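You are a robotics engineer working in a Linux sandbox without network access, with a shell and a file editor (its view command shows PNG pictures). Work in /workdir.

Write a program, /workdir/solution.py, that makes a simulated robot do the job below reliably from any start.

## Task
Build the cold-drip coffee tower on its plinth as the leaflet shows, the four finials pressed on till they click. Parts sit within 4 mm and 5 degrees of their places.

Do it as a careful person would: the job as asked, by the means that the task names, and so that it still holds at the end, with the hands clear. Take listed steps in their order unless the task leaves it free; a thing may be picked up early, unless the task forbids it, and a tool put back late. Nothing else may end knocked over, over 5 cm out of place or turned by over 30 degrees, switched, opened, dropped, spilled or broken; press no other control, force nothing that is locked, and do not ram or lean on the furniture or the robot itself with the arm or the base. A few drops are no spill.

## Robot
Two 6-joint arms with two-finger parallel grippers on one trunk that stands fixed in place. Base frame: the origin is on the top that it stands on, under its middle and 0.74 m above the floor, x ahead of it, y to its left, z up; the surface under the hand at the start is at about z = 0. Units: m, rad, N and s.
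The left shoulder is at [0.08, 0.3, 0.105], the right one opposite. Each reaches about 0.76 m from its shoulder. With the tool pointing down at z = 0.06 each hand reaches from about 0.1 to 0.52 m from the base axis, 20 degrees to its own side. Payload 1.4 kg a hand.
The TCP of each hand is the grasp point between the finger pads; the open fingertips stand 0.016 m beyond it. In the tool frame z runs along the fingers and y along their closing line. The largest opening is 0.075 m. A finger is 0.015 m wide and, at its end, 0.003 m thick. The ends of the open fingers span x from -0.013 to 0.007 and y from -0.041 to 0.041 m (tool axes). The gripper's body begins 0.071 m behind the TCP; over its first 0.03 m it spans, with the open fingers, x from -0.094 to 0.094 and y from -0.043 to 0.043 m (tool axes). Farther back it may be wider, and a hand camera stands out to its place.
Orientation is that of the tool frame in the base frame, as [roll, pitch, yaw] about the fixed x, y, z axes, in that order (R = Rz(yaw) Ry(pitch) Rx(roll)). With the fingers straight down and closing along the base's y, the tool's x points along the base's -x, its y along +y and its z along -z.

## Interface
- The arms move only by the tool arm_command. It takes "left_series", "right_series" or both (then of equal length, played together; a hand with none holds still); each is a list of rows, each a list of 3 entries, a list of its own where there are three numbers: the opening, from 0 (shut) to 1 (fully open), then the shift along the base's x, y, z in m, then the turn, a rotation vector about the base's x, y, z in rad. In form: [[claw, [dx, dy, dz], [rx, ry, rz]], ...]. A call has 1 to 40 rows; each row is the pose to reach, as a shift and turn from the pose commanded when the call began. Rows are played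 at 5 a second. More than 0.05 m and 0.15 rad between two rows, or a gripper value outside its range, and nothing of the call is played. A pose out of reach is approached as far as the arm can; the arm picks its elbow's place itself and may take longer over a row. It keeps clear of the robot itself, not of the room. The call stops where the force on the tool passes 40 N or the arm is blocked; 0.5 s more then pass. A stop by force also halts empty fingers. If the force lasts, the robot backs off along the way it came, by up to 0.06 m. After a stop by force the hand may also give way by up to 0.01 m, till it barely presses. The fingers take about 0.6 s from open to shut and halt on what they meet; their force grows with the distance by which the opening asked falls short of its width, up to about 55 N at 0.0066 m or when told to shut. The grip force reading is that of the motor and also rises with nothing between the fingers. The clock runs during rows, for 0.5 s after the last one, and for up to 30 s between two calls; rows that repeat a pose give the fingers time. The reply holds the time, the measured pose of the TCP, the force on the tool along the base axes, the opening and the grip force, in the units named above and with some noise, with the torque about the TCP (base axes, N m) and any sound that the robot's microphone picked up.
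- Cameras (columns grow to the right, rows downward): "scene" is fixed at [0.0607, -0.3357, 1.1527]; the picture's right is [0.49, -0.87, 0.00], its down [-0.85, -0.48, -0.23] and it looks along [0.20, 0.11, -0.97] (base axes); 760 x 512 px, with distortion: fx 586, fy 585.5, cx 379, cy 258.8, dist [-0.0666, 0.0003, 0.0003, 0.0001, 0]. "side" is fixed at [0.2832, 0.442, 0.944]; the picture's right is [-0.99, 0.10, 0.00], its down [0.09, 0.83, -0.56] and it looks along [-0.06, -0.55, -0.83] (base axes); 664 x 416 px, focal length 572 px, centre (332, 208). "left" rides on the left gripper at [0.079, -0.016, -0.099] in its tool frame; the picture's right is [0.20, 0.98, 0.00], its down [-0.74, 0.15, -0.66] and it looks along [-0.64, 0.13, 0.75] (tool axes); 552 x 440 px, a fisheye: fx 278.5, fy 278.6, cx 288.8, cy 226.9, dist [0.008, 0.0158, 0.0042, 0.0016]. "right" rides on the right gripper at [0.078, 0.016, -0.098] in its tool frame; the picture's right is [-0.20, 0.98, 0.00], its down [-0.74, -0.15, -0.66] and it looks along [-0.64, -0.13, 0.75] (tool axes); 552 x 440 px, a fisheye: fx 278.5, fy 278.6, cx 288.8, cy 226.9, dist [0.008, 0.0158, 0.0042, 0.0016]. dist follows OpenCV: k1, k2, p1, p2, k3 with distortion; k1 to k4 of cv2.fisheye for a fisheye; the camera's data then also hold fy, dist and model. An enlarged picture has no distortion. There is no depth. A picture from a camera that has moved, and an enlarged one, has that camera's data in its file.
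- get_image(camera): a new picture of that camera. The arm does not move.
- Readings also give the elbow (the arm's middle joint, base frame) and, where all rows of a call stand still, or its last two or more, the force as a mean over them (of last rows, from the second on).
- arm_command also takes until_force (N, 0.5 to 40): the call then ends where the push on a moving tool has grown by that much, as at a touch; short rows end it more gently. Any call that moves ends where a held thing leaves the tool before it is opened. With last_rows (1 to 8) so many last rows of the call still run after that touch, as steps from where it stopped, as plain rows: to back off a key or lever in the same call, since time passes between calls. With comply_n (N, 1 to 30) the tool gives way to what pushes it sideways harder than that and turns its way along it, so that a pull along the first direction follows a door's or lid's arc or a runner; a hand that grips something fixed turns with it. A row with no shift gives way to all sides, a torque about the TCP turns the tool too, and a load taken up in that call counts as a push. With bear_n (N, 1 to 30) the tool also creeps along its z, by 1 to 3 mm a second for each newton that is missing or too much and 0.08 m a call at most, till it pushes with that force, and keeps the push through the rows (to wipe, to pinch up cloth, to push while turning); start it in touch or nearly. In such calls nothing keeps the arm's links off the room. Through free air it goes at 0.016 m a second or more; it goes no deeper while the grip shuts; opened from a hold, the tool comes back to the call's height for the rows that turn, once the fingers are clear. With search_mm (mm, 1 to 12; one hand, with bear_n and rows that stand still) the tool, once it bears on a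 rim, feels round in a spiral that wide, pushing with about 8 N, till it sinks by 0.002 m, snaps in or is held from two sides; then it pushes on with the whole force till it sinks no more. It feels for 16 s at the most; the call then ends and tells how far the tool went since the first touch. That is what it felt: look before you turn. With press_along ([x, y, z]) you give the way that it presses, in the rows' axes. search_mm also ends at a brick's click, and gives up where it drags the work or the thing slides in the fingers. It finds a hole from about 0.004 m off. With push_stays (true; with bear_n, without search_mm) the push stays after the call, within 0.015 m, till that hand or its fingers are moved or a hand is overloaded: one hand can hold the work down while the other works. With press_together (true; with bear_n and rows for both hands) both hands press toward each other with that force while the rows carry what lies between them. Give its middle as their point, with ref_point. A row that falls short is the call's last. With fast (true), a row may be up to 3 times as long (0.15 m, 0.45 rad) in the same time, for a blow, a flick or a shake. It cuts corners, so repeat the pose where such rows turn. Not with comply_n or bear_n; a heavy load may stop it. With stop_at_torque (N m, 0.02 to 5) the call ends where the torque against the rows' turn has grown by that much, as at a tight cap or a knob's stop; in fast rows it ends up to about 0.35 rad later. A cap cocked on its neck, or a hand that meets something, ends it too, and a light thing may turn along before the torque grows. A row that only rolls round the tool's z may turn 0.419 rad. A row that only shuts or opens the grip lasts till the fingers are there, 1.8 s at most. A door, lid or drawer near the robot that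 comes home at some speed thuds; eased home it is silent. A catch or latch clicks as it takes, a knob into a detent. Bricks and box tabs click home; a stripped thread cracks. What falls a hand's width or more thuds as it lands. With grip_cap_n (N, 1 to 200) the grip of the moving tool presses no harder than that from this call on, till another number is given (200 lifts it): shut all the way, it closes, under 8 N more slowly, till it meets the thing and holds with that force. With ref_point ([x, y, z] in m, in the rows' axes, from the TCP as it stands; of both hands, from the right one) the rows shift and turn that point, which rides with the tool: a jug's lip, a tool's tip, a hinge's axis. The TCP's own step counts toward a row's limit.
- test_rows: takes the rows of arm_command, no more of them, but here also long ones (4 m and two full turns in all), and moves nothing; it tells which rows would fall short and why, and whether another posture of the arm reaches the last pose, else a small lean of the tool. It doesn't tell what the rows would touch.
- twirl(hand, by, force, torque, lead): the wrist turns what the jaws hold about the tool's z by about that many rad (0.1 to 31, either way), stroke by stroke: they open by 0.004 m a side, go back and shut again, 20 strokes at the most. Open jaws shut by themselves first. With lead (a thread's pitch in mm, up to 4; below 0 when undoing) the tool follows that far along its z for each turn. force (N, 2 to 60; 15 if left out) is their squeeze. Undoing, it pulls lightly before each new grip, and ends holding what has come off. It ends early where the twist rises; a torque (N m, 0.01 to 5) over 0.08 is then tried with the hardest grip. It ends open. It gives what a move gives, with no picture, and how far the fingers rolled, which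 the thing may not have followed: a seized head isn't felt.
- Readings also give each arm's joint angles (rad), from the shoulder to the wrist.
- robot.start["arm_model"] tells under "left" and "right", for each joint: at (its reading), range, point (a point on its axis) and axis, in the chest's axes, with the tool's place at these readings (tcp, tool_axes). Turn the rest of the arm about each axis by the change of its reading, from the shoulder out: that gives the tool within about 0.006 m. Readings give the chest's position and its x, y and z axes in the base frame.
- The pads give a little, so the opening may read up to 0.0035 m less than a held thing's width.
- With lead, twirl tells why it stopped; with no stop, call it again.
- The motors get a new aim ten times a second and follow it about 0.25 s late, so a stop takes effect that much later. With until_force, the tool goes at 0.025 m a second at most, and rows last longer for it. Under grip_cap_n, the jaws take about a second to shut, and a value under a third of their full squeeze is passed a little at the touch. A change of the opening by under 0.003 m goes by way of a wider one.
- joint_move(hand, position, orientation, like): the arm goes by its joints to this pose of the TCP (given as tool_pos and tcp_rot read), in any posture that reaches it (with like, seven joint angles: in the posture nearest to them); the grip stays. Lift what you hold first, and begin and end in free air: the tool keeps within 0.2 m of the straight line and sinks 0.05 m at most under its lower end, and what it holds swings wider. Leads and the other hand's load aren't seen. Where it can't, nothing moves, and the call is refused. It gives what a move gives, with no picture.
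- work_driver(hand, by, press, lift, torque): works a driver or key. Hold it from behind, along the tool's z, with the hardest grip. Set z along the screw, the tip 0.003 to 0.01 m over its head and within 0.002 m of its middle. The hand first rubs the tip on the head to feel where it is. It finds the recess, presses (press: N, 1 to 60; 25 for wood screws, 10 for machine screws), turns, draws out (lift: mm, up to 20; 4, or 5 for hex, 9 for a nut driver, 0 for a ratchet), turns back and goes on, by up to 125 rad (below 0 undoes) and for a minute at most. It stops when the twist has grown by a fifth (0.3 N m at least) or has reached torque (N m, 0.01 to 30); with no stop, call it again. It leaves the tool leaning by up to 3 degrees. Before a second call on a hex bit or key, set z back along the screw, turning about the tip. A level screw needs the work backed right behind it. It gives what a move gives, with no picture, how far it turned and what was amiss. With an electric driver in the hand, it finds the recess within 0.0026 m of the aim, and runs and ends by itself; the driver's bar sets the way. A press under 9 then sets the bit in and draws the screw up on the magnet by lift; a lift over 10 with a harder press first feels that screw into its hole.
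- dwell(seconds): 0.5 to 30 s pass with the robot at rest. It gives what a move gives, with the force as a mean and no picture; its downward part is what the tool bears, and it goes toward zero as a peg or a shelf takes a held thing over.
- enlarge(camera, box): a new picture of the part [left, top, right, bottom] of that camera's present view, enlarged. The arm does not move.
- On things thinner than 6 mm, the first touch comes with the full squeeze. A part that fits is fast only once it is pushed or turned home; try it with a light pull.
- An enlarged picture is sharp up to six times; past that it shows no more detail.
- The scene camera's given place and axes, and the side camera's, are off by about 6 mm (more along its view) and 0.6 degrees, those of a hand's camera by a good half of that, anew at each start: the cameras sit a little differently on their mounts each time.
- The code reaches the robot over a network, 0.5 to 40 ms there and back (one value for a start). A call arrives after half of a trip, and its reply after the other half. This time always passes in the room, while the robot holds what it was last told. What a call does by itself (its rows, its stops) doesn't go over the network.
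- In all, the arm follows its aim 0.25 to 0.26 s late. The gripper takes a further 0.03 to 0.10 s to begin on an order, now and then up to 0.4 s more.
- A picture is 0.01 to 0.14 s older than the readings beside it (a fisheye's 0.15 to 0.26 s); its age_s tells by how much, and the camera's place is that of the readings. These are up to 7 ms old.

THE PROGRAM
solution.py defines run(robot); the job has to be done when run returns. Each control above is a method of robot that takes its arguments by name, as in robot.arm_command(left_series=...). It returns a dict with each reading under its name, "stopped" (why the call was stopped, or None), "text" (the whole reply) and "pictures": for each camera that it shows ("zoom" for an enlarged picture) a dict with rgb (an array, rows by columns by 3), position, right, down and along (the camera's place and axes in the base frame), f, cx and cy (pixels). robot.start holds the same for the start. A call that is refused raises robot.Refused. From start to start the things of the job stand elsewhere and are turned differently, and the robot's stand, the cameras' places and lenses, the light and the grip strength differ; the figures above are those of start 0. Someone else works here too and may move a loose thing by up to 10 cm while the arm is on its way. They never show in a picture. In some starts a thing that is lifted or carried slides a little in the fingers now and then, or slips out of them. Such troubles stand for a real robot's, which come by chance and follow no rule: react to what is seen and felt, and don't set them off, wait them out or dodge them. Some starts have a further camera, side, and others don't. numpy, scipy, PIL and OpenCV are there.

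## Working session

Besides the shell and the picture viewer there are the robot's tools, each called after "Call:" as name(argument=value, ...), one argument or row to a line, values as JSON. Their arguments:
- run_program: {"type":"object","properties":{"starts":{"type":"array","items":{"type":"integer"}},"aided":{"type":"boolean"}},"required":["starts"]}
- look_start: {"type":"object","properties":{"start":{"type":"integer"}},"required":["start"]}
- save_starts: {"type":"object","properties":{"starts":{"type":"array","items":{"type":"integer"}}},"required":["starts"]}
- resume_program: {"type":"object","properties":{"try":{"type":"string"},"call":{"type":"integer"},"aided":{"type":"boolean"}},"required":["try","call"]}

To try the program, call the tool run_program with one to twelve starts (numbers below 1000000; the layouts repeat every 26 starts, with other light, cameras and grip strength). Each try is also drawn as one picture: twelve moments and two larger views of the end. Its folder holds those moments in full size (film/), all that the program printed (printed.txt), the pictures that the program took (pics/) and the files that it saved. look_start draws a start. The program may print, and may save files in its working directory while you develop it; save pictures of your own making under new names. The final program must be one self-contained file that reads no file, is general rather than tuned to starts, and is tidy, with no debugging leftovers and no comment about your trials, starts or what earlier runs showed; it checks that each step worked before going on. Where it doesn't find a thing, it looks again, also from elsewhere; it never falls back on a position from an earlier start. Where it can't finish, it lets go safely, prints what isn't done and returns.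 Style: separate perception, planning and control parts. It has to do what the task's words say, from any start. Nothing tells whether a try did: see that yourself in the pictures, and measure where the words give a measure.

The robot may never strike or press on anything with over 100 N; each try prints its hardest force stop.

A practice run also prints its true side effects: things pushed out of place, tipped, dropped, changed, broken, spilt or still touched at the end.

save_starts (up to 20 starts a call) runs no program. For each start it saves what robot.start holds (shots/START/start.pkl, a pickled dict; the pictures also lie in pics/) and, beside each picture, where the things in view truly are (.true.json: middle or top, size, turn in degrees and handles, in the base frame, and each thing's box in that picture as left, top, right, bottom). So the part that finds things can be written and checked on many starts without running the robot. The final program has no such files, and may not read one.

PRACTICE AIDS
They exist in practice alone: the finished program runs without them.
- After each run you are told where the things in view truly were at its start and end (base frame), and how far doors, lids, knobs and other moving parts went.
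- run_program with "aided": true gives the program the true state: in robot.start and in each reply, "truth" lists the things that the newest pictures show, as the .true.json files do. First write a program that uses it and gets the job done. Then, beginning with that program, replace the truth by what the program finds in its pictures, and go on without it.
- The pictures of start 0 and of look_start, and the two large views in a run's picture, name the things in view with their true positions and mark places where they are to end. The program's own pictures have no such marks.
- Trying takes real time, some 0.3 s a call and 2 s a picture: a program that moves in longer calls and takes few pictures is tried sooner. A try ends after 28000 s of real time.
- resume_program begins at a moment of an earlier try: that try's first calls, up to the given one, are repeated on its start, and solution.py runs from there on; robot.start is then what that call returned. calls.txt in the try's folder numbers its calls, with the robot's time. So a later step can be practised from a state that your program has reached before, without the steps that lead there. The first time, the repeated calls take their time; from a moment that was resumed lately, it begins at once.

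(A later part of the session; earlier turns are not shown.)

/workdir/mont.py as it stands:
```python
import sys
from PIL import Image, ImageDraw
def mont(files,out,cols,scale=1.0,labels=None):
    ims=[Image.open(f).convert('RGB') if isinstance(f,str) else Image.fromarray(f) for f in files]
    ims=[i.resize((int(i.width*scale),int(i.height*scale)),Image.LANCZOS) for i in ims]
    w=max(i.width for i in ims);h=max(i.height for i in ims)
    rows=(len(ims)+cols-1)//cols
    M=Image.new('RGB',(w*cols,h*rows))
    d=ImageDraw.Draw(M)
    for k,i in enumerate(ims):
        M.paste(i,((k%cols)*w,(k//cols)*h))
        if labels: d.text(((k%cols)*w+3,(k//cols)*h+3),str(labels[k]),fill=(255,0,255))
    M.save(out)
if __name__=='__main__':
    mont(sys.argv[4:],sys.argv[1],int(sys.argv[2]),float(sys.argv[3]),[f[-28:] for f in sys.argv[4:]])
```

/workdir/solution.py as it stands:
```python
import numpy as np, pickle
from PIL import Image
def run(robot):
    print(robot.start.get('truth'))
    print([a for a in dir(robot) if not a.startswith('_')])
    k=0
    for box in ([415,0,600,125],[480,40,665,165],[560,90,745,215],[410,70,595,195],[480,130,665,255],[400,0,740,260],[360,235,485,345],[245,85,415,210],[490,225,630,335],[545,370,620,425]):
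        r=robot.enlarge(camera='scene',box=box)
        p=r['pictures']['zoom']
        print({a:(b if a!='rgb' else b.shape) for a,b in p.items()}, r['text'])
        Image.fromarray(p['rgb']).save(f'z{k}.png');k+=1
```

Call:
run_program(
  starts=[8],
  aided=true,
)

```text
start 8: the program ran to its end; ended at 3 s after 10 calls; force stops 0; side effects: none; picture: runs/002_start8/film.png
truly, at the start (base frame, m): wooden leg middle [0.324, 0.356, 0.062], turned -78.0 degrees; brass post middle [0.377, 0.367, 0.058], turned -78.0 degrees; wooden leg middle [0.335, 0.305, 0.062], turned -78.0 degrees; brass post middle [0.388, 0.316, 0.058], turned -78.0 degrees; wooden leg middle [0.345, 0.254, 0.062], turned -78.0 degrees; brass post middle [0.398, 0.265, 0.058], turned -78.0 degrees; wooden leg middle [0.356, 0.203, 0.062], turned -78.0 degrees; brass post middle [0.409, 0.214, 0.058], turned -78.0 degrees; tower shelf middle [0.206, 0.157, 0.005], turned 30.0 degrees; tower shelf middle [0.187, 0.34, 0.005], turned -54.0 degrees; carafe middle [0.277, -0.324, 0.031], turned 50.0 degrees; narrow coffee cylinder middle [0.39, 0.07, 0.033], turned -130.0 degrees; wide water flask middle [0.397, -0.238, 0.036], turned 91.0 degrees; drip filter middle [0.36, -0.123, 0.03], turned 21.0 degrees; valve needle middle [0.393, 0.158, 0.057], turned -78.0 degrees; flask lid middle [0.452, -0.151, 0.012], turned -131.0 degrees
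truly, at the end (base frame, m): wooden leg middle [0.324, 0.356, 0.062], turned -78.0 degrees; brass post middle [0.377, 0.367, 0.058], turned -78.0 degrees; wooden leg middle [0.335, 0.305, 0.062], turned -78.0 degrees; brass post middle [0.388, 0.316, 0.058], turned -78.0 degrees; wooden leg middle [0.345, 0.254, 0.062], turned -78.0 degrees; brass post middle [0.398, 0.265, 0.058], turned -78.0 degrees; wooden leg middle [0.356, 0.203, 0.062], turned -78.0 degrees; brass post middle [0.409, 0.214, 0.058], turned -78.0 degrees; tower shelf middle [0.206, 0.157, 0.005], turned 30.0 degrees; tower shelf middle [0.187, 0.34, 0.005], turned -54.0 degrees; carafe middle [0.277, -0.324, 0.031], turned 50.0 degrees; narrow coffee cylinder middle [0.39, 0.07, 0.033], turned -130.0 degrees; wide water flask middle [0.397, -0.238, 0.036], turned 91.0 degrees; drip filter middle [0.36, -0.123, 0.03], turned 21.0 degrees; valve needle middle [0.393, 0.158, 0.057], turned -78.0 degrees; flask lid middle [0.452, -0.151, 0.012], turned -131.0 degrees
} 3.93 times; it has an f, cx and cy of its own
{'position': array([ 0.0933, -0.0572,  1.0504]), 'right': array([ 0.6014, -0.799 ,  0.    ]), 'down': array([-0.7805, -0.5875, -0.2135]), 'along': array([ 0.1706,  0.1284, -0.9769]), 'f': 2432.0, 'cx': -709.5, 'cy': 680.7, 'age_s': 0.121, 'rgb': (511, 760, 3)} 3.90 times; it has an f, cx and cy of its own
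{'position': array([ 0.0933, -0.0572,  1.0504]), 'right': array([ 0.6014, -0.799 ,  0.    ]), 'down': array([-0.7805, -0.5875, -0.2135]), 'along': array([ 0.1706,  0.1284, -0.9769]), 'f': 2493.2, 'cx': -119.8, 'cy': 766.1, 'age_s': 0.069, 'rgb': (511, 760, 3)} 3.99 times; it has an f, cx and cy of its own
{'position': array([ 0.0933, -0.0572,  1.0504]), 'right': array([ 0.6014, -0.799 ,  0.    ]), 'down': array([-0.7805, -0.5875, -0.2135]), 'along': array([ 0.1706,  0.1284, -0.9769]), 'f': 2498.3, 'cx': -405.1, 'cy': 525.6, 'age_s': 0.073, 'rgb': (511, 760, 3)} 4.00 times; it has an f, cx and cy of its own
{'position': array([ 0.0933, -0.0572,  1.0504]), 'right': array([ 0.6014, -0.799 ,  0.    ]), 'down': array([-0.7805, -0.5875, -0.2135]), 'along': array([ 0.1706,  0.1284, -0.9769]), 'f': 1180.7, 'cx': 5.8, 'cy': 508.6, 'age_s': 0.078, 'rgb': (511, 760, 3)} 1.89 times; it has an f, cx and cy of its own
{'position': array([ 0.0933, -0.0572,  1.0504]), 'right': array([ 0.6014, -0.799 ,  0.    ]), 'down': array([-0.7805, -0.5875, -0.2135]), 'along': array([ 0.1706,  0.1284, -0.9769]), 'f': 2890.1, 'cx': 177.7, 'cy': 110.3, 'age_s': 0.092, 'rgb': (511, 760, 3)} 4.63 times; it has an f, cx and cy of its own
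{'position': array([ 0.0933, -0.0572,  1.0504]), 'right': array([ 0.6014, -0.799 ,  0.    ]), 'down': array([-0.7805, -0.5875, -0.2135]), 'along': array([ 0.1706,  0.1284, -0.9769]), 'f': 2519.9, 'cx': 579.6, 'cy': 708.2, 'age_s': 0.1, 'rgb': (511, 760, 3)} 4.04 times; it has an f, cx and cy of its own
{'position': array([ 0.0933, -0.0572,  1.0504]), 'right': array([ 0.6014, -0.799 ,  0.    ]), 'down': array([-0.7805, -0.5875, -0.2135]), 'along': array([ 0.1706,  0.1284, -0.9769]), 'f': 2863.7, 'cx': -458.2, 'cy': 156.8, 'age_s': 0.088, 'rgb': (511, 760, 3)} 4.59 times; it has an f, cx and cy of its own
{'position': array([ 0.0933, -0.0572,  1.0504]), 'right': array([ 0.6014, -0.799 ,  0.    ]), 'down': array([-0.7805, -0.5875, -0.2135]), 'along': array([ 0.1706,  0.1284, -0.9769]), 'f': 5616.1, 'cx': -1472.5, 'cy': -1008.2, 'age_s': 0.086, 'rgb': (511, 760, 3)} 9.00 times; it has an f, cx and cy of its own
```

```bash
cd /workdir; ls -R runs | head -60; head -c 600 runs/002_start8/printed.txt; grep -n "arm_command" runs/002_start8/printed.txt; cd runs/002_start8; python3 ../../mont.py ../../v/a.png 2 1 z0.png z1.png z2.png z3.png z4.png z5.png;  python3 ../../mont.py ../../v/b.png 2 1 z6.png z7.png z8.png z9.png
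```

```text
runs:
002_start8

runs/002_start8:
calls.txt
film
film.png
pics
printed.txt
solution.py
z0.png
z1.png
z2.png
z3.png
z4.png
z5.png
z6.png
z7.png
z8.png
z9.png

runs/002_start8/film:
00_0s.png
01_0s.png
02_0s.png
03_0s.png
04_0s.png
05_0s.png
06_3s.png
07_3s.png
08_3s.png
09_3s.png
10_3s.png
11_3s.png

runs/002_start8/pics:
000_left.json
000_left.png
000_right.json
000_right.png
000_scene.json
000_scene.png
000_side.json
000_side.png
001_zoom.json
001_zoom.png
002_zoom.json
002_zoom.png
003_zoom.json
003_zoom.png
004_zoom.json
004_zoom.png
005_zoom.json
005_zoom.png
006_zoom.json
006_zoom.png
007_zoom.json
007_zoom.png
008_zoom.json
008_zoom.png
[{'name': 'wooden leg', 'centre': [0.324, 0.356, 0.062], 'size': [0.017, 0.017, 0.105], 'yaw': -78.0, 'tilt': 0, 'foot_top_z': [0.009, 0.114]}, {'name': 'brass post', 'centre': [0.377, 0.367, 0.058], 'size': [0.014, 0.014, 0.098], 'yaw': -78.0, 'tilt': 0, 'foot_top_z': [0.009, 0.107]}, {'name': 'wooden leg', 'centre': [0.335, 0.305, 0.062], 'size': [0.017, 0.017, 0.105], 'yaw': -78.0, 'tilt': 0, 'foot_top_z': [0.009, 0.114]}, {'name': 'brass post', 'centre': [0.388, 0.316, 0.058], 'size': [0.014, 0.014, 0.098], 'yaw': -78.0, 'tilt': 0, 'foot_top_z': [0.009, 0.107]}, {'name': 'wooden leg', 'cen
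```

View /workdir/v/a.png

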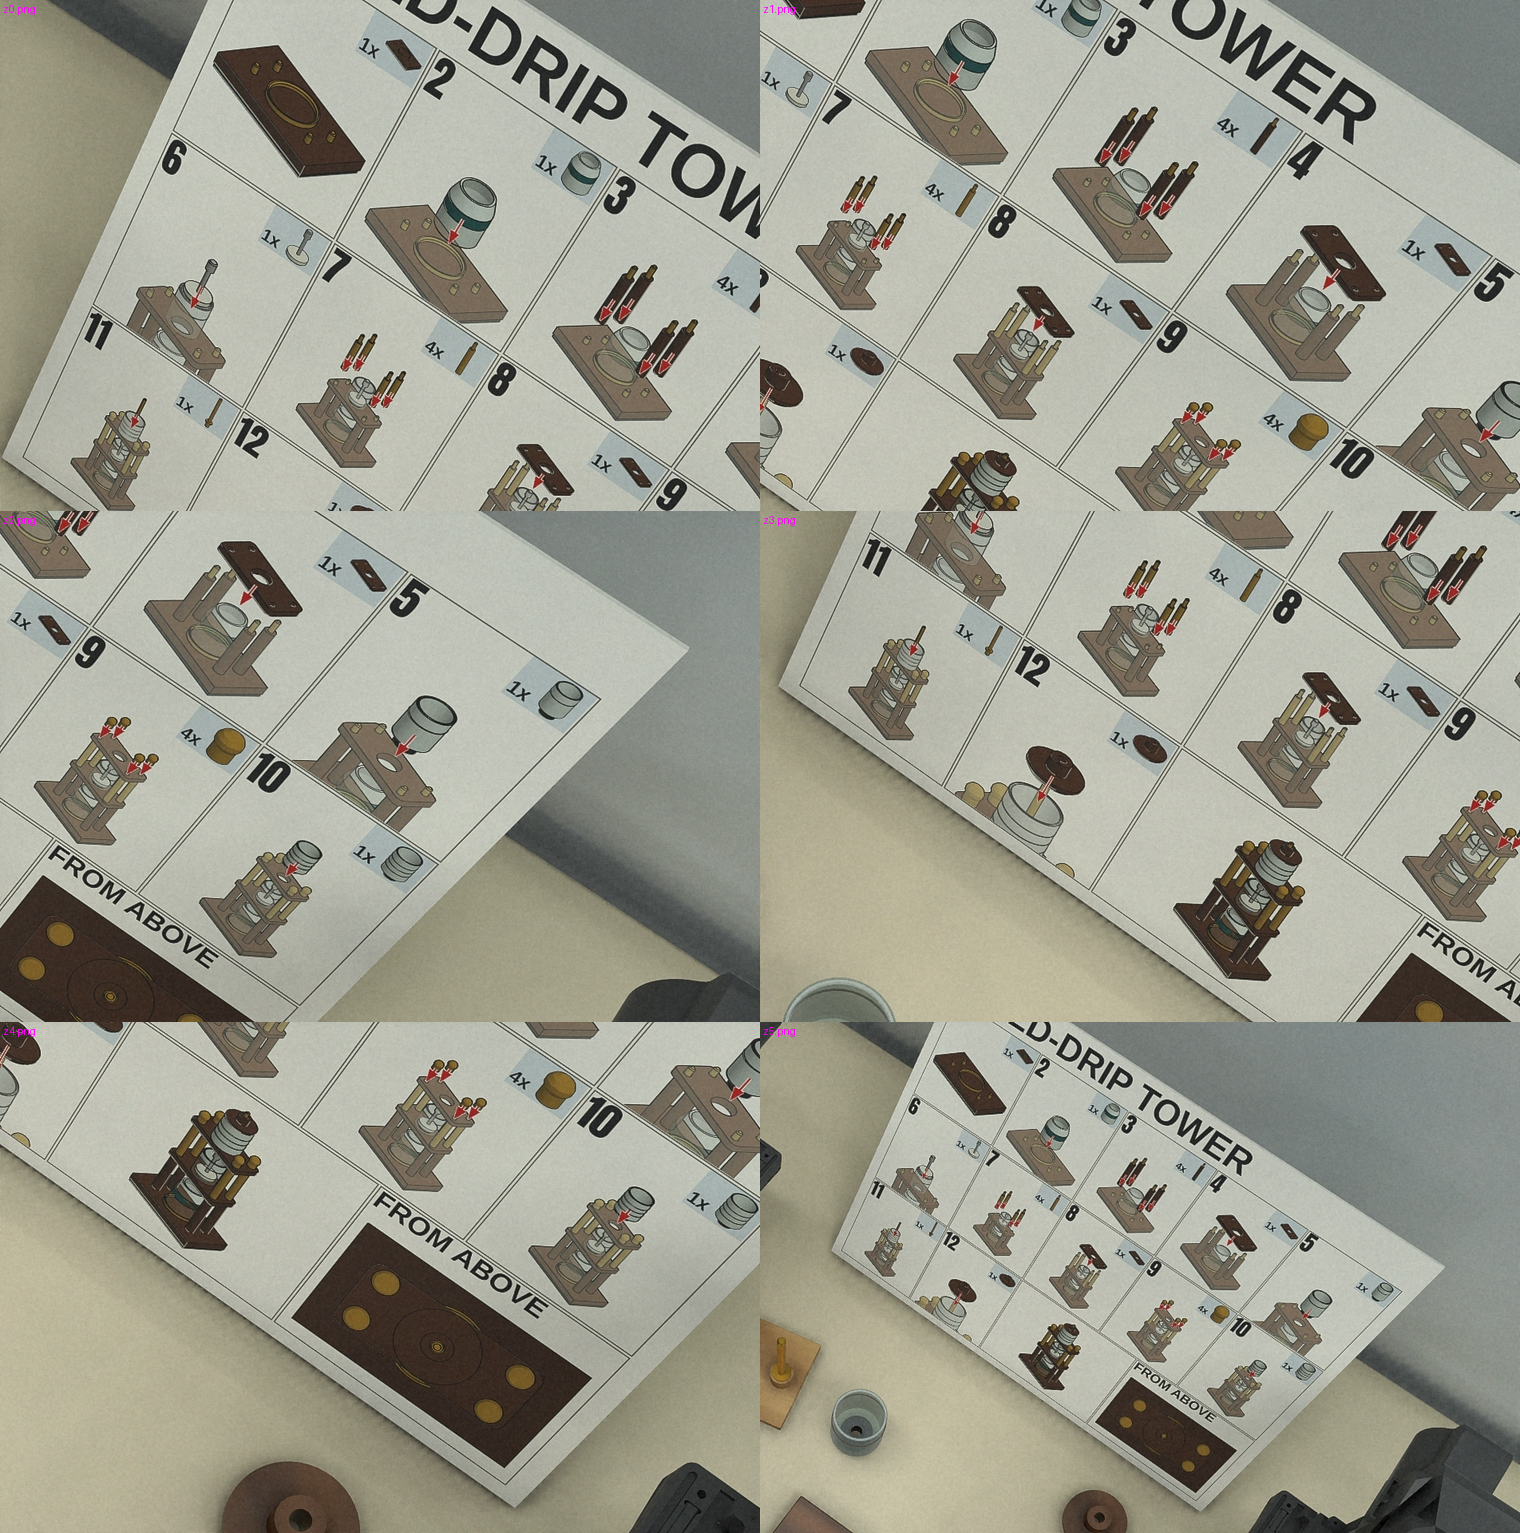

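View /workdir/v/b.png

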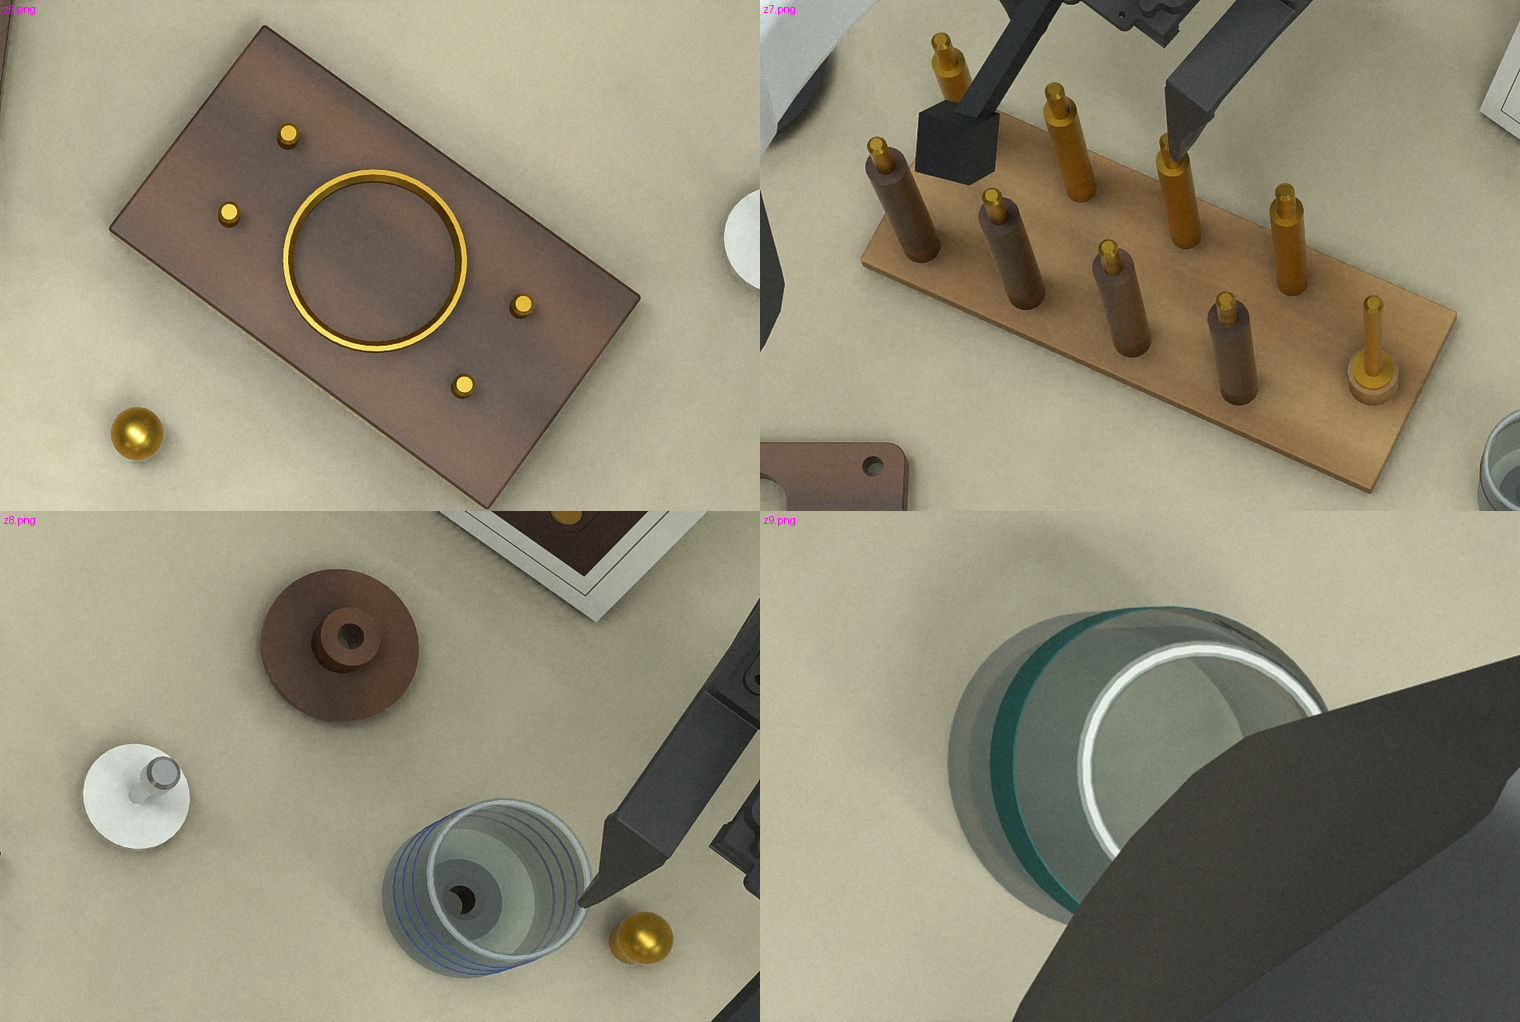

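```bash
cd /workdir
cat runs/002_start8/calls.txt | head -5; tail -c 2500 runs/002_start8/printed.txt | head -c 100; grep -a "^\['" runs/002_start8/printed.txt
cat > k0.py <<'E'
import pickle, numpy as np
from scipy.spatial.transform import Rotation as Ro
np.set_printoptions(precision=4,suppress=True)
for n in (0,3,8,9):
  s=pickle.load(open(f'shots/{n}/start.pkl','rb'))
  for h in ('left','right'):
    m=s['arm_model'][h]
    P=np.array(m['point']);A=np.array(m['axis']);q=np.array(m['at']);tcp=np.array(m['tcp']);R=np.array(m['tool_axes']).T
    z=np.array([0,0,0,np.pi/2,0,np.pi/2,0])
    for j in range(7):
        if j==2: continue
        a=A[j]/np.linalg.norm(A[j]);r=Ro.from_rotvec(a*(z[j]-q[j])).as_matrix()
        p=P[j].copy()
        P[j+1:]=(P[j+1:]-p)@r.T+p;A[j+1:]=A[j+1:]@r.T;tcp=r@(tcp-p)+p;R=r@R
    print(n,h,P[[0,1,3,4,5,6]].tolist().__repr__()[:0],P[[0,1,3,4,5,6]].ravel(),tcp)
    if n==0: print(A,R)
    Rt=Ro.from_euler('xyz',s[h+'_tcp_rot']).as_matrix();p=s['pictures'][h]
    print('   cam',Rt.T@(p['position']-s[h+'_tool_pos']),(Rt.T@np.array([p['right'],p['down'],p['along']]).T).T.ravel(),p['f'],p['rgb'].shape, s['chest position'], s[h+'_tool_pos'])
for n in range(13):
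  s=pickle.load(open(f'shots/{n}/start.pkl','rb'))
  print(n,[(c,p['position'].round(2).tolist(),round(p['f']),p['rgb'].shape[:2],p.get('model')) for c,p in s['pictures'].items() if c in('scene','side')],s['pictures']['left']['f'],s['pictures']['left']['rgb'].shape,s['pictures']['left'].get('model'))
E
python3 k0.py
```

```text
1 0.1 s enlarge
2 0.3 s enlarge
3 0.6 s enlarge
4 0.9 s enlarge
5 1.2 s enlarge
} 3.93 times; it has an f, cx and cy of its own
{'position': array([ 0.0933, -0.0572,  1.0504]), 'ri['Refused', 'start']
0 left  [ 0.06    0.3    -0.0409  0.08    0.3     0.      0.08    0.2999  0.264
  0.325   0.3     0.3241  0.399   0.3     0.3637  0.4343  0.3     0.3241] [0.5653 0.3001 0.2801]
[[ 0.  0. -1.]
 [-0.  1.  0.]
 [ 0.  0.  0.]
 [-0.  1. -0.]
 [-0.  1. -0.]
 [ 0. -0.  1.]
 [-1.  0. -0.]] [[ 0.      0.      1.    ]
 [-0.0001  1.     -0.    ]
 [-1.     -0.0002  0.    ]]
   cam [ 0.079  -0.0164 -0.0995] [ 0.2025  0.9793  0.0002 -0.7395  0.1531 -0.6555 -0.6419  0.1326  0.7552] 278.5 (440, 552, 3) [-0.0002, -0.0, 0.1048] [0.3982, 0.2942, 0.1259]
0 right  [ 0.06   -0.3    -0.0409  0.08   -0.3     0.      0.08   -0.3     0.2641
  0.325  -0.3     0.324   0.3991 -0.3     0.3635  0.4343 -0.3     0.3241] [ 0.5653 -0.2999  0.28  ]
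[[ 0.      0.      1.    ]
 [-0.0001  1.      0.    ]
 [ 0.      0.      0.    ]
 [-0.0001  1.     -0.    ]
 [-0.0001  1.      0.    ]
 [-0.     -0.     -1.    ]
 [ 1.      0.0001 -0.    ]] [[ 0.     -0.0001  1.    ]
 [-0.      1.      0.0001]
 [-1.     -0.0001 -0.    ]]
   cam [ 0.0782  0.0165 -0.0975] [-0.2023  0.9794  0.0024 -0.7396 -0.1511 -0.6559 -0.6419 -0.1345  0.7549] 278.5 (440, 552, 3) [-0.0002, -0.0, 0.1048] [0.3943, -0.295, 0.1272]
3 left  [ 0.06    0.3    -0.0409  0.08    0.3     0.      0.08    0.3     0.264
  0.325   0.3     0.324   0.399   0.3     0.3635  0.4343  0.3     0.324 ] [0.5652 0.3    0.2799]
   cam [ 0.0792 -0.0166 -0.0995] [ 0.2023  0.9794 -0.0005 -0.7386  0.1523 -0.6568 -0.6432  0.1333  0.7542] 278.5 (440, 552, 3) [-0.0002, -0.0001, 0.1052] [0.3973, 0.295, 0.1151]
3 right  [ 0.06   -0.3    -0.0409  0.08   -0.3     0.      0.08   -0.3     0.264
  0.3251 -0.3     0.324   0.3991 -0.3001  0.3634  0.4344 -0.3001  0.324 ] [ 0.5654 -0.3     0.2799]
   cam [ 0.0787  0.0172 -0.0995] [-0.2034  0.9791  0.0008 -0.7391 -0.153  -0.656  -0.6421 -0.1341  0.7548] 278.5 (440, 552, 3) [-0.0002, -0.0001, 0.1052] [0.3987, -0.2952, 0.1205]
8 left  [ 0.06    0.3    -0.0409  0.08    0.3     0.      0.08    0.2999  0.264
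  0.325   0.3     0.324   0.399   0.3     0.3635  0.4343  0.3     0.324 ] [0.5653 0.3    0.28  ]
   cam [ 0.0792 -0.0166 -0.0998] [ 0.2043  0.9789  0.0002 -0.7378  0.1541 -0.6571 -0.6434  0.1341  0.7537] 278.5 (440, 552, 3) [0.0, 0.0001, 0.1051] [0.3981, 0.2951, 0.127]
8 right  [ 0.06   -0.3    -0.0409  0.08   -0.3    -0.      0.08   -0.3     0.264
  0.325  -0.2999  0.324   0.3989 -0.3     0.3636  0.4343 -0.3     0.324 ] [ 0.5653 -0.3     0.28  ]
   cam [ 0.0787  0.0173 -0.0993] [-0.2014  0.9794  0.0009 -0.739  -0.1515 -0.6565 -0.6429 -0.1329  0.7543] 278.5 (440, 552, 3) [0.0, 0.0001, 0.1051] [0.3989, -0.2943, 0.1198]
9 left  [ 0.06    0.3    -0.0409  0.08    0.3     0.      0.08    0.3     0.2641
  0.3251  0.2999  0.3241  0.3991  0.3     0.3635  0.4344  0.3     0.324 ] [0.5653 0.3    0.28  ]
   cam [ 0.079  -0.0164 -0.0993] [ 0.2035  0.9791 -0.0014 -0.7384  0.1524 -0.6568 -0.643   0.1347  0.754 ] 278.5 (440, 552, 3) [0.0001, 0.0, 0.1051] [0.3071, 0.2957, 0.1798]
9 right  [ 0.06   -0.3    -0.0409  0.08   -0.3     0.      0.08   -0.2999  0.264
  0.325  -0.2999  0.3241  0.3991 -0.3     0.3635  0.4344 -0.3     0.324 ] [ 0.5654 -0.3     0.28  ]
   cam [ 0.0785  0.0161 -0.0992] [-0.2023  0.9793  0.0001 -0.7385 -0.1524 -0.6567 -0.6432 -0.133   0.7541] 278.5 (440, 552, 3) [0.0001, 0.0, 0.1051] [0.3982, -0.2948, 0.1213]
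0 [('scene', [0.06, -0.34, 1.15], 586, (512, 760), 'radial'), ('side', [0.28, 0.44, 0.94], 572, (416, 664), None)] 278.5 (440, 552, 3) fisheye
1 [('scene', [-0.07, -0.34, 1.08], 532, (512, 760), 'radial'), ('side', [-0.02, 0.56, 0.9], 516, (416, 664), None)] 278.5 (440, 552, 3) fisheye
2 [('scene', [-0.06, -0.04, 1.19], 523, (512, 760), 'radial'), ('side', [-0.05, -1.18, 0.68], 482, (416, 664), None)] 278.5 (440, 552, 3) fisheye
3 [('scene', [0.02, -0.15, 1.05], 511, (512, 760), 'radial'), ('side', [-0.26, 0.76, 0.68], 473, (416, 664), None)] 278.5 (440, 552, 3) fisheye
4 [('scene', [-0.22, -0.15, 1.35], 642, (512, 760), 'radial'), ('side', [0.57, 0.39, 0.85], 572, (416, 664), None)] 278.5 (440, 552, 3) fisheye
5 [('scene', [0.05, -0.02, 1.09], 619, (512, 760), 'radial'), ('side', [-0.01, -0.79, 1.25], 551, (416, 664), None)] 278.5 (440, 552, 3) fisheye
6 [('scene', [-0.06, -0.18, 1.07], 577, (512, 760), 'radial'), ('side', [-0.4, -0.98, 0.94], 572, (416, 664), None)] 278.5 (440, 552, 3) fisheye
7 [('scene', [-0.14, -0.39, 1.12], 555, (512, 760), 'radial'), ('side', [0.23, -1.04, 0.77], 384, (416, 664), None)] 278.5 (440, 552, 3) fisheye
8 [('scene', [0.09, -0.06, 1.05], 624, (512, 760), 'radial'), ('side', [-0.43, -0.7, 0.93], 572, (416, 664), None)] 278.5 (440, 552, 3) fisheye
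9 [('scene', [0.2, -0.31, 1.44], 642, (512, 760), 'radial'), ('side', [-0.19, -0.06, 0.93], 435, (416, 664), None)] 278.5 (440, 552, 3) fisheye
10 [('scene', [0.02, -0.21, 1.06], 412, (512, 760), 'radial'), ('side', [-0.52, -0.76, 1.48], 572, (416, 664), None)] 278.5 (440, 552, 3) fisheye
11 [('scene', [0.01, -0.31, 1.11], 546, (512, 760), 'radial'), ('side', [-0.25, -0.81, 0.74], 477, (416, 664), None)] 278.5 (440, 552, 3) fisheye
12 [('scene', [-0.09, -0.15, 1.18], 553, (512, 760), 'radial'), ('side', [0.18, -1.39, 1.12], 493, (416, 664), None)] 278.5 (440, 552, 3) fisheye
```

```bash
cd /workdir; cat > xlib.py <<'E'
import time, pickle
import numpy as np
from scipy.spatial.transform import Rotation as Ro
np.set_printoptions(precision=4,suppress=True,linewidth=200)
def Rx(a): c,s=np.cos(a),np.sin(a); return np.array([[1,0,0],[0,c,-s],[0,s,c]])
def Ry(a): c,s=np.cos(a),np.sin(a); return np.array([[c,0,s],[0,1,0],[-s,0,c]])
def Rz(a): c,s=np.cos(a),np.sin(a); return np.array([[c,-s,0],[s,c,0],[0,0,1]])
def T(R=None,p=None):
    M=np.eye(4)
    if R is not None: M[:3,:3]=R
    if p is not None: M[:3,3]=p
    return M
SGN={'left':1,'right':-1}
LO=np.array([-2.583,-1.5359,0.0349,-1.5359,-1.5359,-2.0595]);HI=np.array([2.583,2.0595,3.0543,1.5359,1.5359,2.0595])
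TOOL=np.array([[0,0,1.],[0,1,0],[-1,0,0]])
def qread(r,h):
    q=np.array(r[h+'_joint angles'],float);s=-SGN[h]
    return np.array([s*q[0],q[1],q[3],q[4],s*(q[5]-np.pi/2),s*q[6]])
def frames(h,q):
    F=[T(Rz(q[0]),[0.06,0.3*SGN[h],0.105])]
    F.append(F[-1]@T(Ry(q[1]),[0.02,0,0]))
    F.append(F[-1]@T(Ry(q[2]-np.pi/2),[0,0,0.264]))
    F.append(F[-1]@T(Ry(q[3]),[0.245,0,0.06]))
    F.append(F[-1]@T(Rz(-q[4]),[0.074,0,0]))
    F.append(F[-1]@T(Rx(q[5])))
    F.append(F[-1]@T(TOOL,[0.1663,0,-0.044]))
    return F
def fk(h,q): return frames(h,q)[-1]
def ik(h,M):
    R=M[:3,:3]@TOOL.T
    W=M[:3,3]-R@[0.1663,0,-0.044]-[0.06,0.3*SGN[h],0.105]
    q0=np.arctan2(W[1],W[0]);B=Rz(-q0)@R
    q4=-np.arcsin(np.clip(B[1,0],-1,1));pit=np.arctan2(-B[2,0],B[0,0])
    C=Rz(q4)@Ry(-pit)@B;q5=np.arctan2(C[2,1],C[1,1])
    r=np.hypot(W[0],W[1])-0.02-0.074*np.cos(pit);z=W[2]+0.074*np.sin(pit)
    L2=np.hypot(.245,.06);d=np.hypot(r,z);c=(d*d-.264**2-L2**2)/(2*.264*L2)
    if abs(c)>1: return None
    e=np.arccos(c);q1=np.arctan2(r,z)-np.arctan2(L2*np.sin(e),.264+L2*np.cos(e));q2=e+np.arctan2(.06,.245)
    return np.array([q0,q1,q2,pit-q1-q2+np.pi/2,q4,q5])
def ok(q,m=0.0): return q is not None and (q>LO+m).all() and (q<HI-m).all()
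def tool(p,yaw,tilt): return T(Rz(yaw)@Ry(np.pi-tilt),p)
def pose(r,h): return T(Ro.from_euler('xyz',r[h+'_tcp_rot']).as_matrix(),r[h+'_tool_pos'])
class X:
    def __init__(s,robot):
        s.robot=robot;s.r=robot.start;s.log=[]
        s.cmd={h:pose(s.r,h) for h in SGN};s.claw={h:1.0 for h in SGN}
    def call(s,name,tag=None,**k):
        t=time.time();r=getattr(s.robot,name)(**k)
        if 'left_tool_pos' in r: s.r=r
        s.log.append(dict(name=name,tag=tag,args=k,r=r,dt=time.time()-t,cmd={h:s.cmd[h].copy() for h in SGN},last={a:b for a,b in s.r.items() if a not in('pictures','text')}))
        return r
    def rows(s,h,Ms,claw=None,tag=None,**k):
        if claw is not None: s.claw[h]=claw
        c=s.cmd[h]
        rows=[[s.claw[h],(M[:3,3]-c[:3,3]).tolist(),Ro.from_matrix(M[:3,:3]@c[:3,:3].T).as_rotvec().tolist()] for M in Ms]
        s.cmd[h]=Ms[-1].copy()
        r=s.call('arm_command',tag=tag,**{h+'_series':rows},**k)
        if r['stopped']: print('STOP',r['stopped'])
        return r
    def jmove(s,h,M,claw=None,tag=None,step=0.03):
        q1=ik(h,M);assert ok(q1),(h,q1);q0=ik(h,s.cmd[h])
        n=1
        while True:
            Ms=[fk(h,q0+(q1-q0)*(i+1)/n) for i in range(n)];P=[s.cmd[h]]+Ms
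            if all(np.linalg.norm(a[:3,3]-b[:3,3])<step and Ro.from_matrix(a[:3,:3]@b[:3,:3].T).magnitude()<0.13 for a,b in zip(P,P[1:])):break
            n+=1
        for i in range(0,n,40): r=s.rows(h,Ms[i:i+40],claw,tag)
        return r
    def save(s,f='log.pkl'): pickle.dump(dict(start=s.robot.start,log=s.log),open(f,'wb'))
E
cat > e1.py <<'E'
def run(robot):
    x=X(robot)
    for h in SGN: print(qread(x.r,h),ik(h,pose(x.r,h)),fk(h,qread(x.r,h))[:3,3],x.r[h+'_tool_pos'])
    r=x.rows('left',[T(None,[0,0,0.02])@x.cmd['left'],T(None,[0,0,0.04])@x.cmd['left']]);print(r['text'],r['pictures'].keys(),list(r.keys()))
    r=x.rows('right',[T(None,[0,0,0.02])@x.cmd['right'],T(None,[0,0,0.04])@x.cmd['right']])
    r=x.call('dwell',seconds=0.5);print(r['text'])
    r=x.call('get_image',camera='left');print(r['text'],list(r.keys()))
    r=x.call('enlarge',camera='left',box=[200,100,400,300]);print(r['text'],list(r.keys()),{a:b for a,b in r['pictures']['zoom'].items() if a!='rgb'})
    for c in('left','right'): x.jmove(c,tool([0.30,0.25*SGN[c],0.25],0,0.7))
    x.jmove('right',tool([0.30,-0.12,0.25],0.3,0.7))
    x.jmove('left',tool([0.28,0.12,0.27],-1.2,0.9))
    for yaw,tilt in((0.0,0.7),(0.6,0.7),(1.2,0.7),(-0.6,0.9)):
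        M=tool([0.30,-0.12,0.25],yaw,tilt)
        if not ok(ik('right',M)): print('no',yaw,ik('right',M));continue
        x.jmove('right',M)
        x.call('get_image',camera='left');x.call('get_image',camera='side')
        x.call('enlarge',camera='scene',box=[380,250,640,450])
    for l in x.log:
        r=l['r'];print(l['name'],round(l['dt'],2),r.get('clock'),list(r.get('pictures',{}).keys()), [ (pose(r,h)[:3,3]-l['cmd'][h][:3,3]).round(4) for h in SGN] if 'left_tool_pos' in r else None)
    x.save()
E
cat xlib.py e1.py > solution.py
```

```text
(no output)
```

Call:
run_program(
  starts=[8],
  aided=true,
)

```text
start 8: the program ran to its end; ended at 16 s after 21 calls; force stops 0; side effects: none; picture: runs/003_start8/film.png
truly, at the start (base frame, m): wooden leg middle [0.324, 0.356, 0.062], turned -78.0 degrees; brass post middle [0.377, 0.367, 0.058], turned -78.0 degrees; wooden leg middle [0.335, 0.305, 0.062], turned -78.0 degrees; brass post middle [0.388, 0.316, 0.058], turned -78.0 degrees; wooden leg middle [0.345, 0.254, 0.062], turned -78.0 degrees; brass post middle [0.398, 0.265, 0.058], turned -78.0 degrees; wooden leg middle [0.356, 0.203, 0.062], turned -78.0 degrees; brass post middle [0.409, 0.214, 0.058], turned -78.0 degrees; tower shelf middle [0.206, 0.157, 0.005], turned 30.0 degrees; tower shelf middle [0.187, 0.34, 0.005], turned -54.0 degrees; carafe middle [0.277, -0.324, 0.031], turned 50.0 degrees; narrow coffee cylinder middle [0.39, 0.07, 0.033], turned -130.0 degrees; wide water flask middle [0.397, -0.238, 0.036], turned 91.0 degrees; drip filter middle [0.36, -0.123, 0.03], turned 21.0 degrees; valve needle middle [0.393, 0.158, 0.057], turned -78.0 degrees; flask lid middle [0.452, -0.151, 0.012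], turned -131.0 degrees
truly, at the end (base frame, m): wooden leg middle [0.324, 0.356, 0.062], turned -78.0 degrees; brass post middle [0.377, 0.367, 0.058], turned -78.0 degrees; wooden leg middle [0.335, 0.305, 0.062], turned -78.0 degrees; brass post middle [0.388, 0.316, 0.058], turned -78.0 degrees; wooden leg middle [0.345, 0.254, 0.062], turned -78.0 degrees; brass post middle [0.398, 0.265, 0.058], turned -78.0 degrees; wooden leg middle [0.356, 0.203, 0.062], turned -78.0 degrees; brass post middle [0.409, 0.214, 0.058], turned -78.0 degrees; tower shelf middle [0.206, 0.157, 0.005], turned 30.0 degrees; tower shelf middle [0.187, 0.34, 0.005], turned -54.0 degrees; carafe middle [0.277, -0.324, 0.031], turned 50.0 degrees; narrow coffee cylinder middle [0.39, 0.07, 0.033], turned -130.0 degrees; wide water flask middle [0.397, -0.238, 0.036], turned 91.0 degrees; drip filter middle [0.36, -0.123, 0.03], turned 21.0 degrees; valve needle middle [0.393, 0.158, 0.057], turned -78.0 degrees; flask lid middle [0.452, -0.151, 0.012], turned -131.0 degrees
3.138]
left_force: [-3.6, -0.6, -1.9]
left_mean force: [-3.18, -0.36, -1.34]
left_torque: [0.03, -0.05, -0.01]
left_grip_width: 0.075
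left_finger_force: 0.1
left_joint angles: [0.009, 0.445, 0.0, 1.168, 1.524, 1.562, 0.014]
left_elbow: [0.193, 0.2992, 0.343]
right_tool_pos: [0.4034, -0.2942, 0.1497]
right_tcp_rot: [3.129, 0.014, 3.142]
right_force: [-3.0, 0.4, -2.2]
right_mean force: [-2.11, 0.31, -0.78]
right_torque: [0.04, -0.13, -0.02]
right_grip_width: 0.075
right_finger_force: 0.0
right_joint angles: [0.01, 0.457, 0.0, 1.161, 1.51, 1.559, 0.009]
right_elbow: [0.1971, -0.2989, 0.342]
chest position: [0.0, 0.0001, 0.1051]
chest axes: [[1.0, 0.0, 0.0], [0.0, 1.0, 0.0], [0.0, 0.0, 1.0]]
taken ['stopped', 'text', 'taken', 'truth', 'pictures']
2.45 times; it has an f, cx and cy of its own ['stopped', 'text', '2.45 times; it has an f, cx and cy of its own', 'truth', 'pictures'] {'position': array([0.3185, 0.2789, 0.2516]), 'right': array([-0.2084,  0.978 , -0.01  ]), 'down': array([0.7338, 0.1631, 0.6594]), 'along': array([ 0.6466,  0.1301, -0.7517]), 'f': 683.3, 'cx': 241.9, 'cy': 355.7, 'age_s': 0.19}
no -0.6 [0.9936 0.1235 1.302  1.7447 0.8997 1.6074]
arm_command 0.89 1.0 [] [array([-0.0003, -0.0004, -0.0145]), array([0.0001, 0.0004, 0.    ])]
arm_command 0.66 2.0 [] [array([-0.0002, -0.0004, -0.0145]), array([ 0.0042,  0.0007, -0.0105])]
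dwell 0.7 3.0 [] [array([-0.0001, -0.0004, -0.0144]), array([ 0.0045,  0.0001, -0.0101])]
get_image 1.69 None ['left'] None
enlarge 1.26 None ['zoom'] None
arm_command 1.27 5.0 [] [array([-0.0006,  0.0008, -0.0151]), array([ 0.0045,  0.0006, -0.0101])]
arm_command 1.36 6.7 [] [array([-0.001 ,  0.0009, -0.015 ]), array([-0.0017, -0.0004, -0.0103])]
arm_command 2.08 8.3 [] [array([-0.001 ,  0.0009, -0.0151]), array([-0.0036, -0.0024, -0.014 ])]
arm_command 2.1 10.8 [] [array([-0.0038,  0.0036, -0.0194]), array([-0.0035, -0.0023, -0.0138])]
arm_command 0.86 12.0 [] [array([-0.0037,  0.0036, -0.0193]), array([-0.0008, -0.0004, -0.0133])]
get_image 2.92 None ['left'] None
get_image 0.78 None ['side'] None
enlarge 1.36 None ['zoom'] None
arm_command 1.27 13.7 [] [array([-0.0037,  0.0035, -0.0192]), array([-0.0008,  0.0005, -0.013 ])]
get_image 1.66 None ['left'] None
get_image 0.78 None ['side'] None
enlarge 1.18 None ['zoom'] None
arm_command 1.37 15.4 [] [array([-0.0037,  0.0034, -0.0191]), array([-0.0011,  0.0004, -0.0134])]
get_image 1.65 None ['left'] None
get_image 0.75 None ['side'] None
enlarge 1.18 None ['zoom'] None
```

```bash
cd /workdir; cat runs/003*/printed.txt; ls runs/003*/pics/*.png
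```

```text
[-0.009   0.442   1.276   1.433   0.0088 -0.014 ] [-0.0085  0.4427  1.2756  1.4322  0.0087 -0.0131] [0.3978 0.2949 0.1272] [0.3981, 0.2951, 0.127]
[ 0.01    0.454   1.288   1.417  -0.0118  0.009 ] [ 0.0094  0.4541  1.2896  1.4168 -0.0128  0.0088] [ 0.3992 -0.2943  0.1202] [0.3989, -0.2943, 0.1198]
clock: 1.0
left_tool_pos: [0.3978, 0.2947, 0.1525]
left_tcp_rot: [-3.133, 0.006, -3.138]
left_force: [-3.3, -0.4, -1.1]
left_torque: [0.01, -0.05, 0.0]
left_grip_width: 0.075
left_finger_force: 0.1
left_joint angles: [0.009, 0.445, 0.0, 1.168, 1.524, 1.562, 0.014]
left_elbow: [0.193, 0.2992, 0.343]
left hand out of reach, approached as far as the arm can: row 2 (row 2: joint 4 at its end (1 is at the shoulder); short by 0.016 m and 0.0 rad)
right_tool_pos: [0.399, -0.2939, 0.1198]
right_tcp_rot: [3.129, -0.019, -3.14]
right_force: [-0.5, 0.1, -1.2]
right_torque: [-0.01, 0.0, 0.02]
right_grip_width: 0.075
right_finger_force: 0.0
right_joint angles: [0.01, 0.454, 0.0, 1.288, 1.417, 1.559, 0.009]
right_elbow: [0.1959, -0.2979, 0.342]
left joints allow a turn about the tool's z of: [2.094, -2.094]
chest position: [0.0, 0.0001, 0.1051]
chest axes: [[1.0, 0.0, 0.0], [0.0, 1.0, 0.0], [0.0, 0.0, 1.0]] dict_keys([]) ['stopped', 'text', 'clock', 'left_tool_pos', 'left_tcp_rot', 'left_force', 'left_torque', 'left_grip_width', 'left_finger_force', 'left_joint angles', 'left_elbow', 'left hand out of reach, approached as far as the arm can', 'right_tool_pos', 'right_tcp_rot', 'right_force', 'right_torque', 'right_grip_width', 'right_finger_force', 'right_joint angles', 'right_elbow', "left joints allow a turn about the tool's z of", 'chest position', 'chest axes', 'truth', 'pictures']
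clock: 3.0
left_tool_pos: [0.398, 0.2947, 0.1526]
left_tcp_rot: [-3.133, 0.006, -3.138]
left_force: [-3.6, -0.6, -1.9]
left_mean force: [-3.18, -0.36, -1.34]
left_torque: [0.03, -0.05, -0.01]
left_grip_width: 0.075
left_finger_force: 0.1
left_joint angles: [0.009, 0.445, 0.0, 1.168, 1.524, 1.562, 0.014]
left_elbow: [0.193, 0.2992, 0.343]
right_tool_pos: [0.4034, -0.2942, 0.1497]
right_tcp_rot: [3.129, 0.014, 3.142]
right_force: [-3.0, 0.4, -2.2]
right_mean force: [-2.11, 0.31, -0.78]
right_torque: [0.04, -0.13, -0.02]
right_grip_width: 0.075
right_finger_force: 0.0
right_joint angles: [0.01, 0.457, 0.0, 1.161, 1.51, 1.559, 0.009]
right_elbow: [0.1971, -0.2989, 0.342]
chest position: [0.0, 0.0001, 0.1051]
chest axes: [[1.0, 0.0, 0.0], [0.0, 1.0, 0.0], [0.0, 0.0, 1.0]]
taken ['stopped', 'text', 'taken', 'truth', 'pictures']
2.45 times; it has an f, cx and cy of its own ['stopped', 'text', '2.45 times; it has an f, cx and cy of its own', 'truth', 'pictures'] {'position': array([0.3185, 0.2789, 0.2516]), 'right': array([-0.2084,  0.978 , -0.01  ]), 'down': array([0.7338, 0.1631, 0.6594]), 'along': array([ 0.6466,  0.1301, -0.7517]), 'f': 683.3, 'cx': 241.9, 'cy': 355.7, 'age_s': 0.19}
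no -0.6 [0.9936 0.1235 1.302  1.7447 0.8997 1.6074]
arm_command 0.89 1.0 [] [array([-0.0003, -0.0004, -0.0145]), array([0.0001, 0.0004, 0.    ])]
arm_command 0.66 2.0 [] [array([-0.0002, -0.0004, -0.0145]), array([ 0.0042,  0.0007, -0.0105])]
dwell 0.7 3.0 [] [array([-0.0001, -0.0004, -0.0144]), array([ 0.0045,  0.0001, -0.0101])]
get_image 1.69 None ['left'] None
enlarge 1.26 None ['zoom'] None
arm_command 1.27 5.0 [] [array([-0.0006,  0.0008, -0.0151]), array([ 0.0045,  0.0006, -0.0101])]
arm_command 1.36 6.7 [] [array([-0.001 ,  0.0009, -0.015 ]), array([-0.0017, -0.0004, -0.0103])]
arm_command 2.08 8.3 [] [array([-0.001 ,  0.0009, -0.0151]), array([-0.0036, -0.0024, -0.014 ])]
arm_command 2.1 10.8 [] [array([-0.0038,  0.0036, -0.0194]), array([-0.0035, -0.0023, -0.0138])]
arm_command 0.86 12.0 [] [array([-0.0037,  0.0036, -0.0193]), array([-0.0008, -0.0004, -0.0133])]
get_image 2.92 None ['left'] None
get_image 0.78 None ['side'] None
enlarge 1.36 None ['zoom'] None
arm_command 1.27 13.7 [] [array([-0.0037,  0.0035, -0.0192]), array([-0.0008,  0.0005, -0.013 ])]
get_image 1.66 None ['left'] None
get_image 0.78 None ['side'] None
enlarge 1.18 None ['zoom'] None
arm_command 1.37 15.4 [] [array([-0.0037,  0.0034, -0.0191]), array([-0.0011,  0.0004, -0.0134])]
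get_image 1.65 None ['left'] None
get_image 0.75 None ['side'] None
enlarge 1.18 None ['zoom'] None
runs/003_start8/pics/000_left.png
runs/003_start8/pics/000_right.png
runs/003_start8/pics/000_scene.png
runs/003_start8/pics/000_side.png
runs/003_start8/pics/004_left.png
runs/003_start8/pics/005_zoom.png
runs/003_start8/pics/013_left.png
runs/003_start8/pics/014_side.png
runs/003_start8/pics/015_zoom.png
runs/003_start8/pics/017_left.png
runs/003_start8/pics/018_side.png
runs/003_start8/pics/019_zoom.png
runs/003_start8/pics/021_left.png
runs/003_start8/pics/022_side.png
runs/003_start8/pics/023_zoom.png
```

```bash
cd /workdir/runs/003_start8/pics; python3 ../../../mont.py ../../../v/a.png 3 0.9 013_left.png 017_left.png 021_left.png 015_zoom.png 019_zoom.png 023_zoom.png
```

```text
(no output)
```

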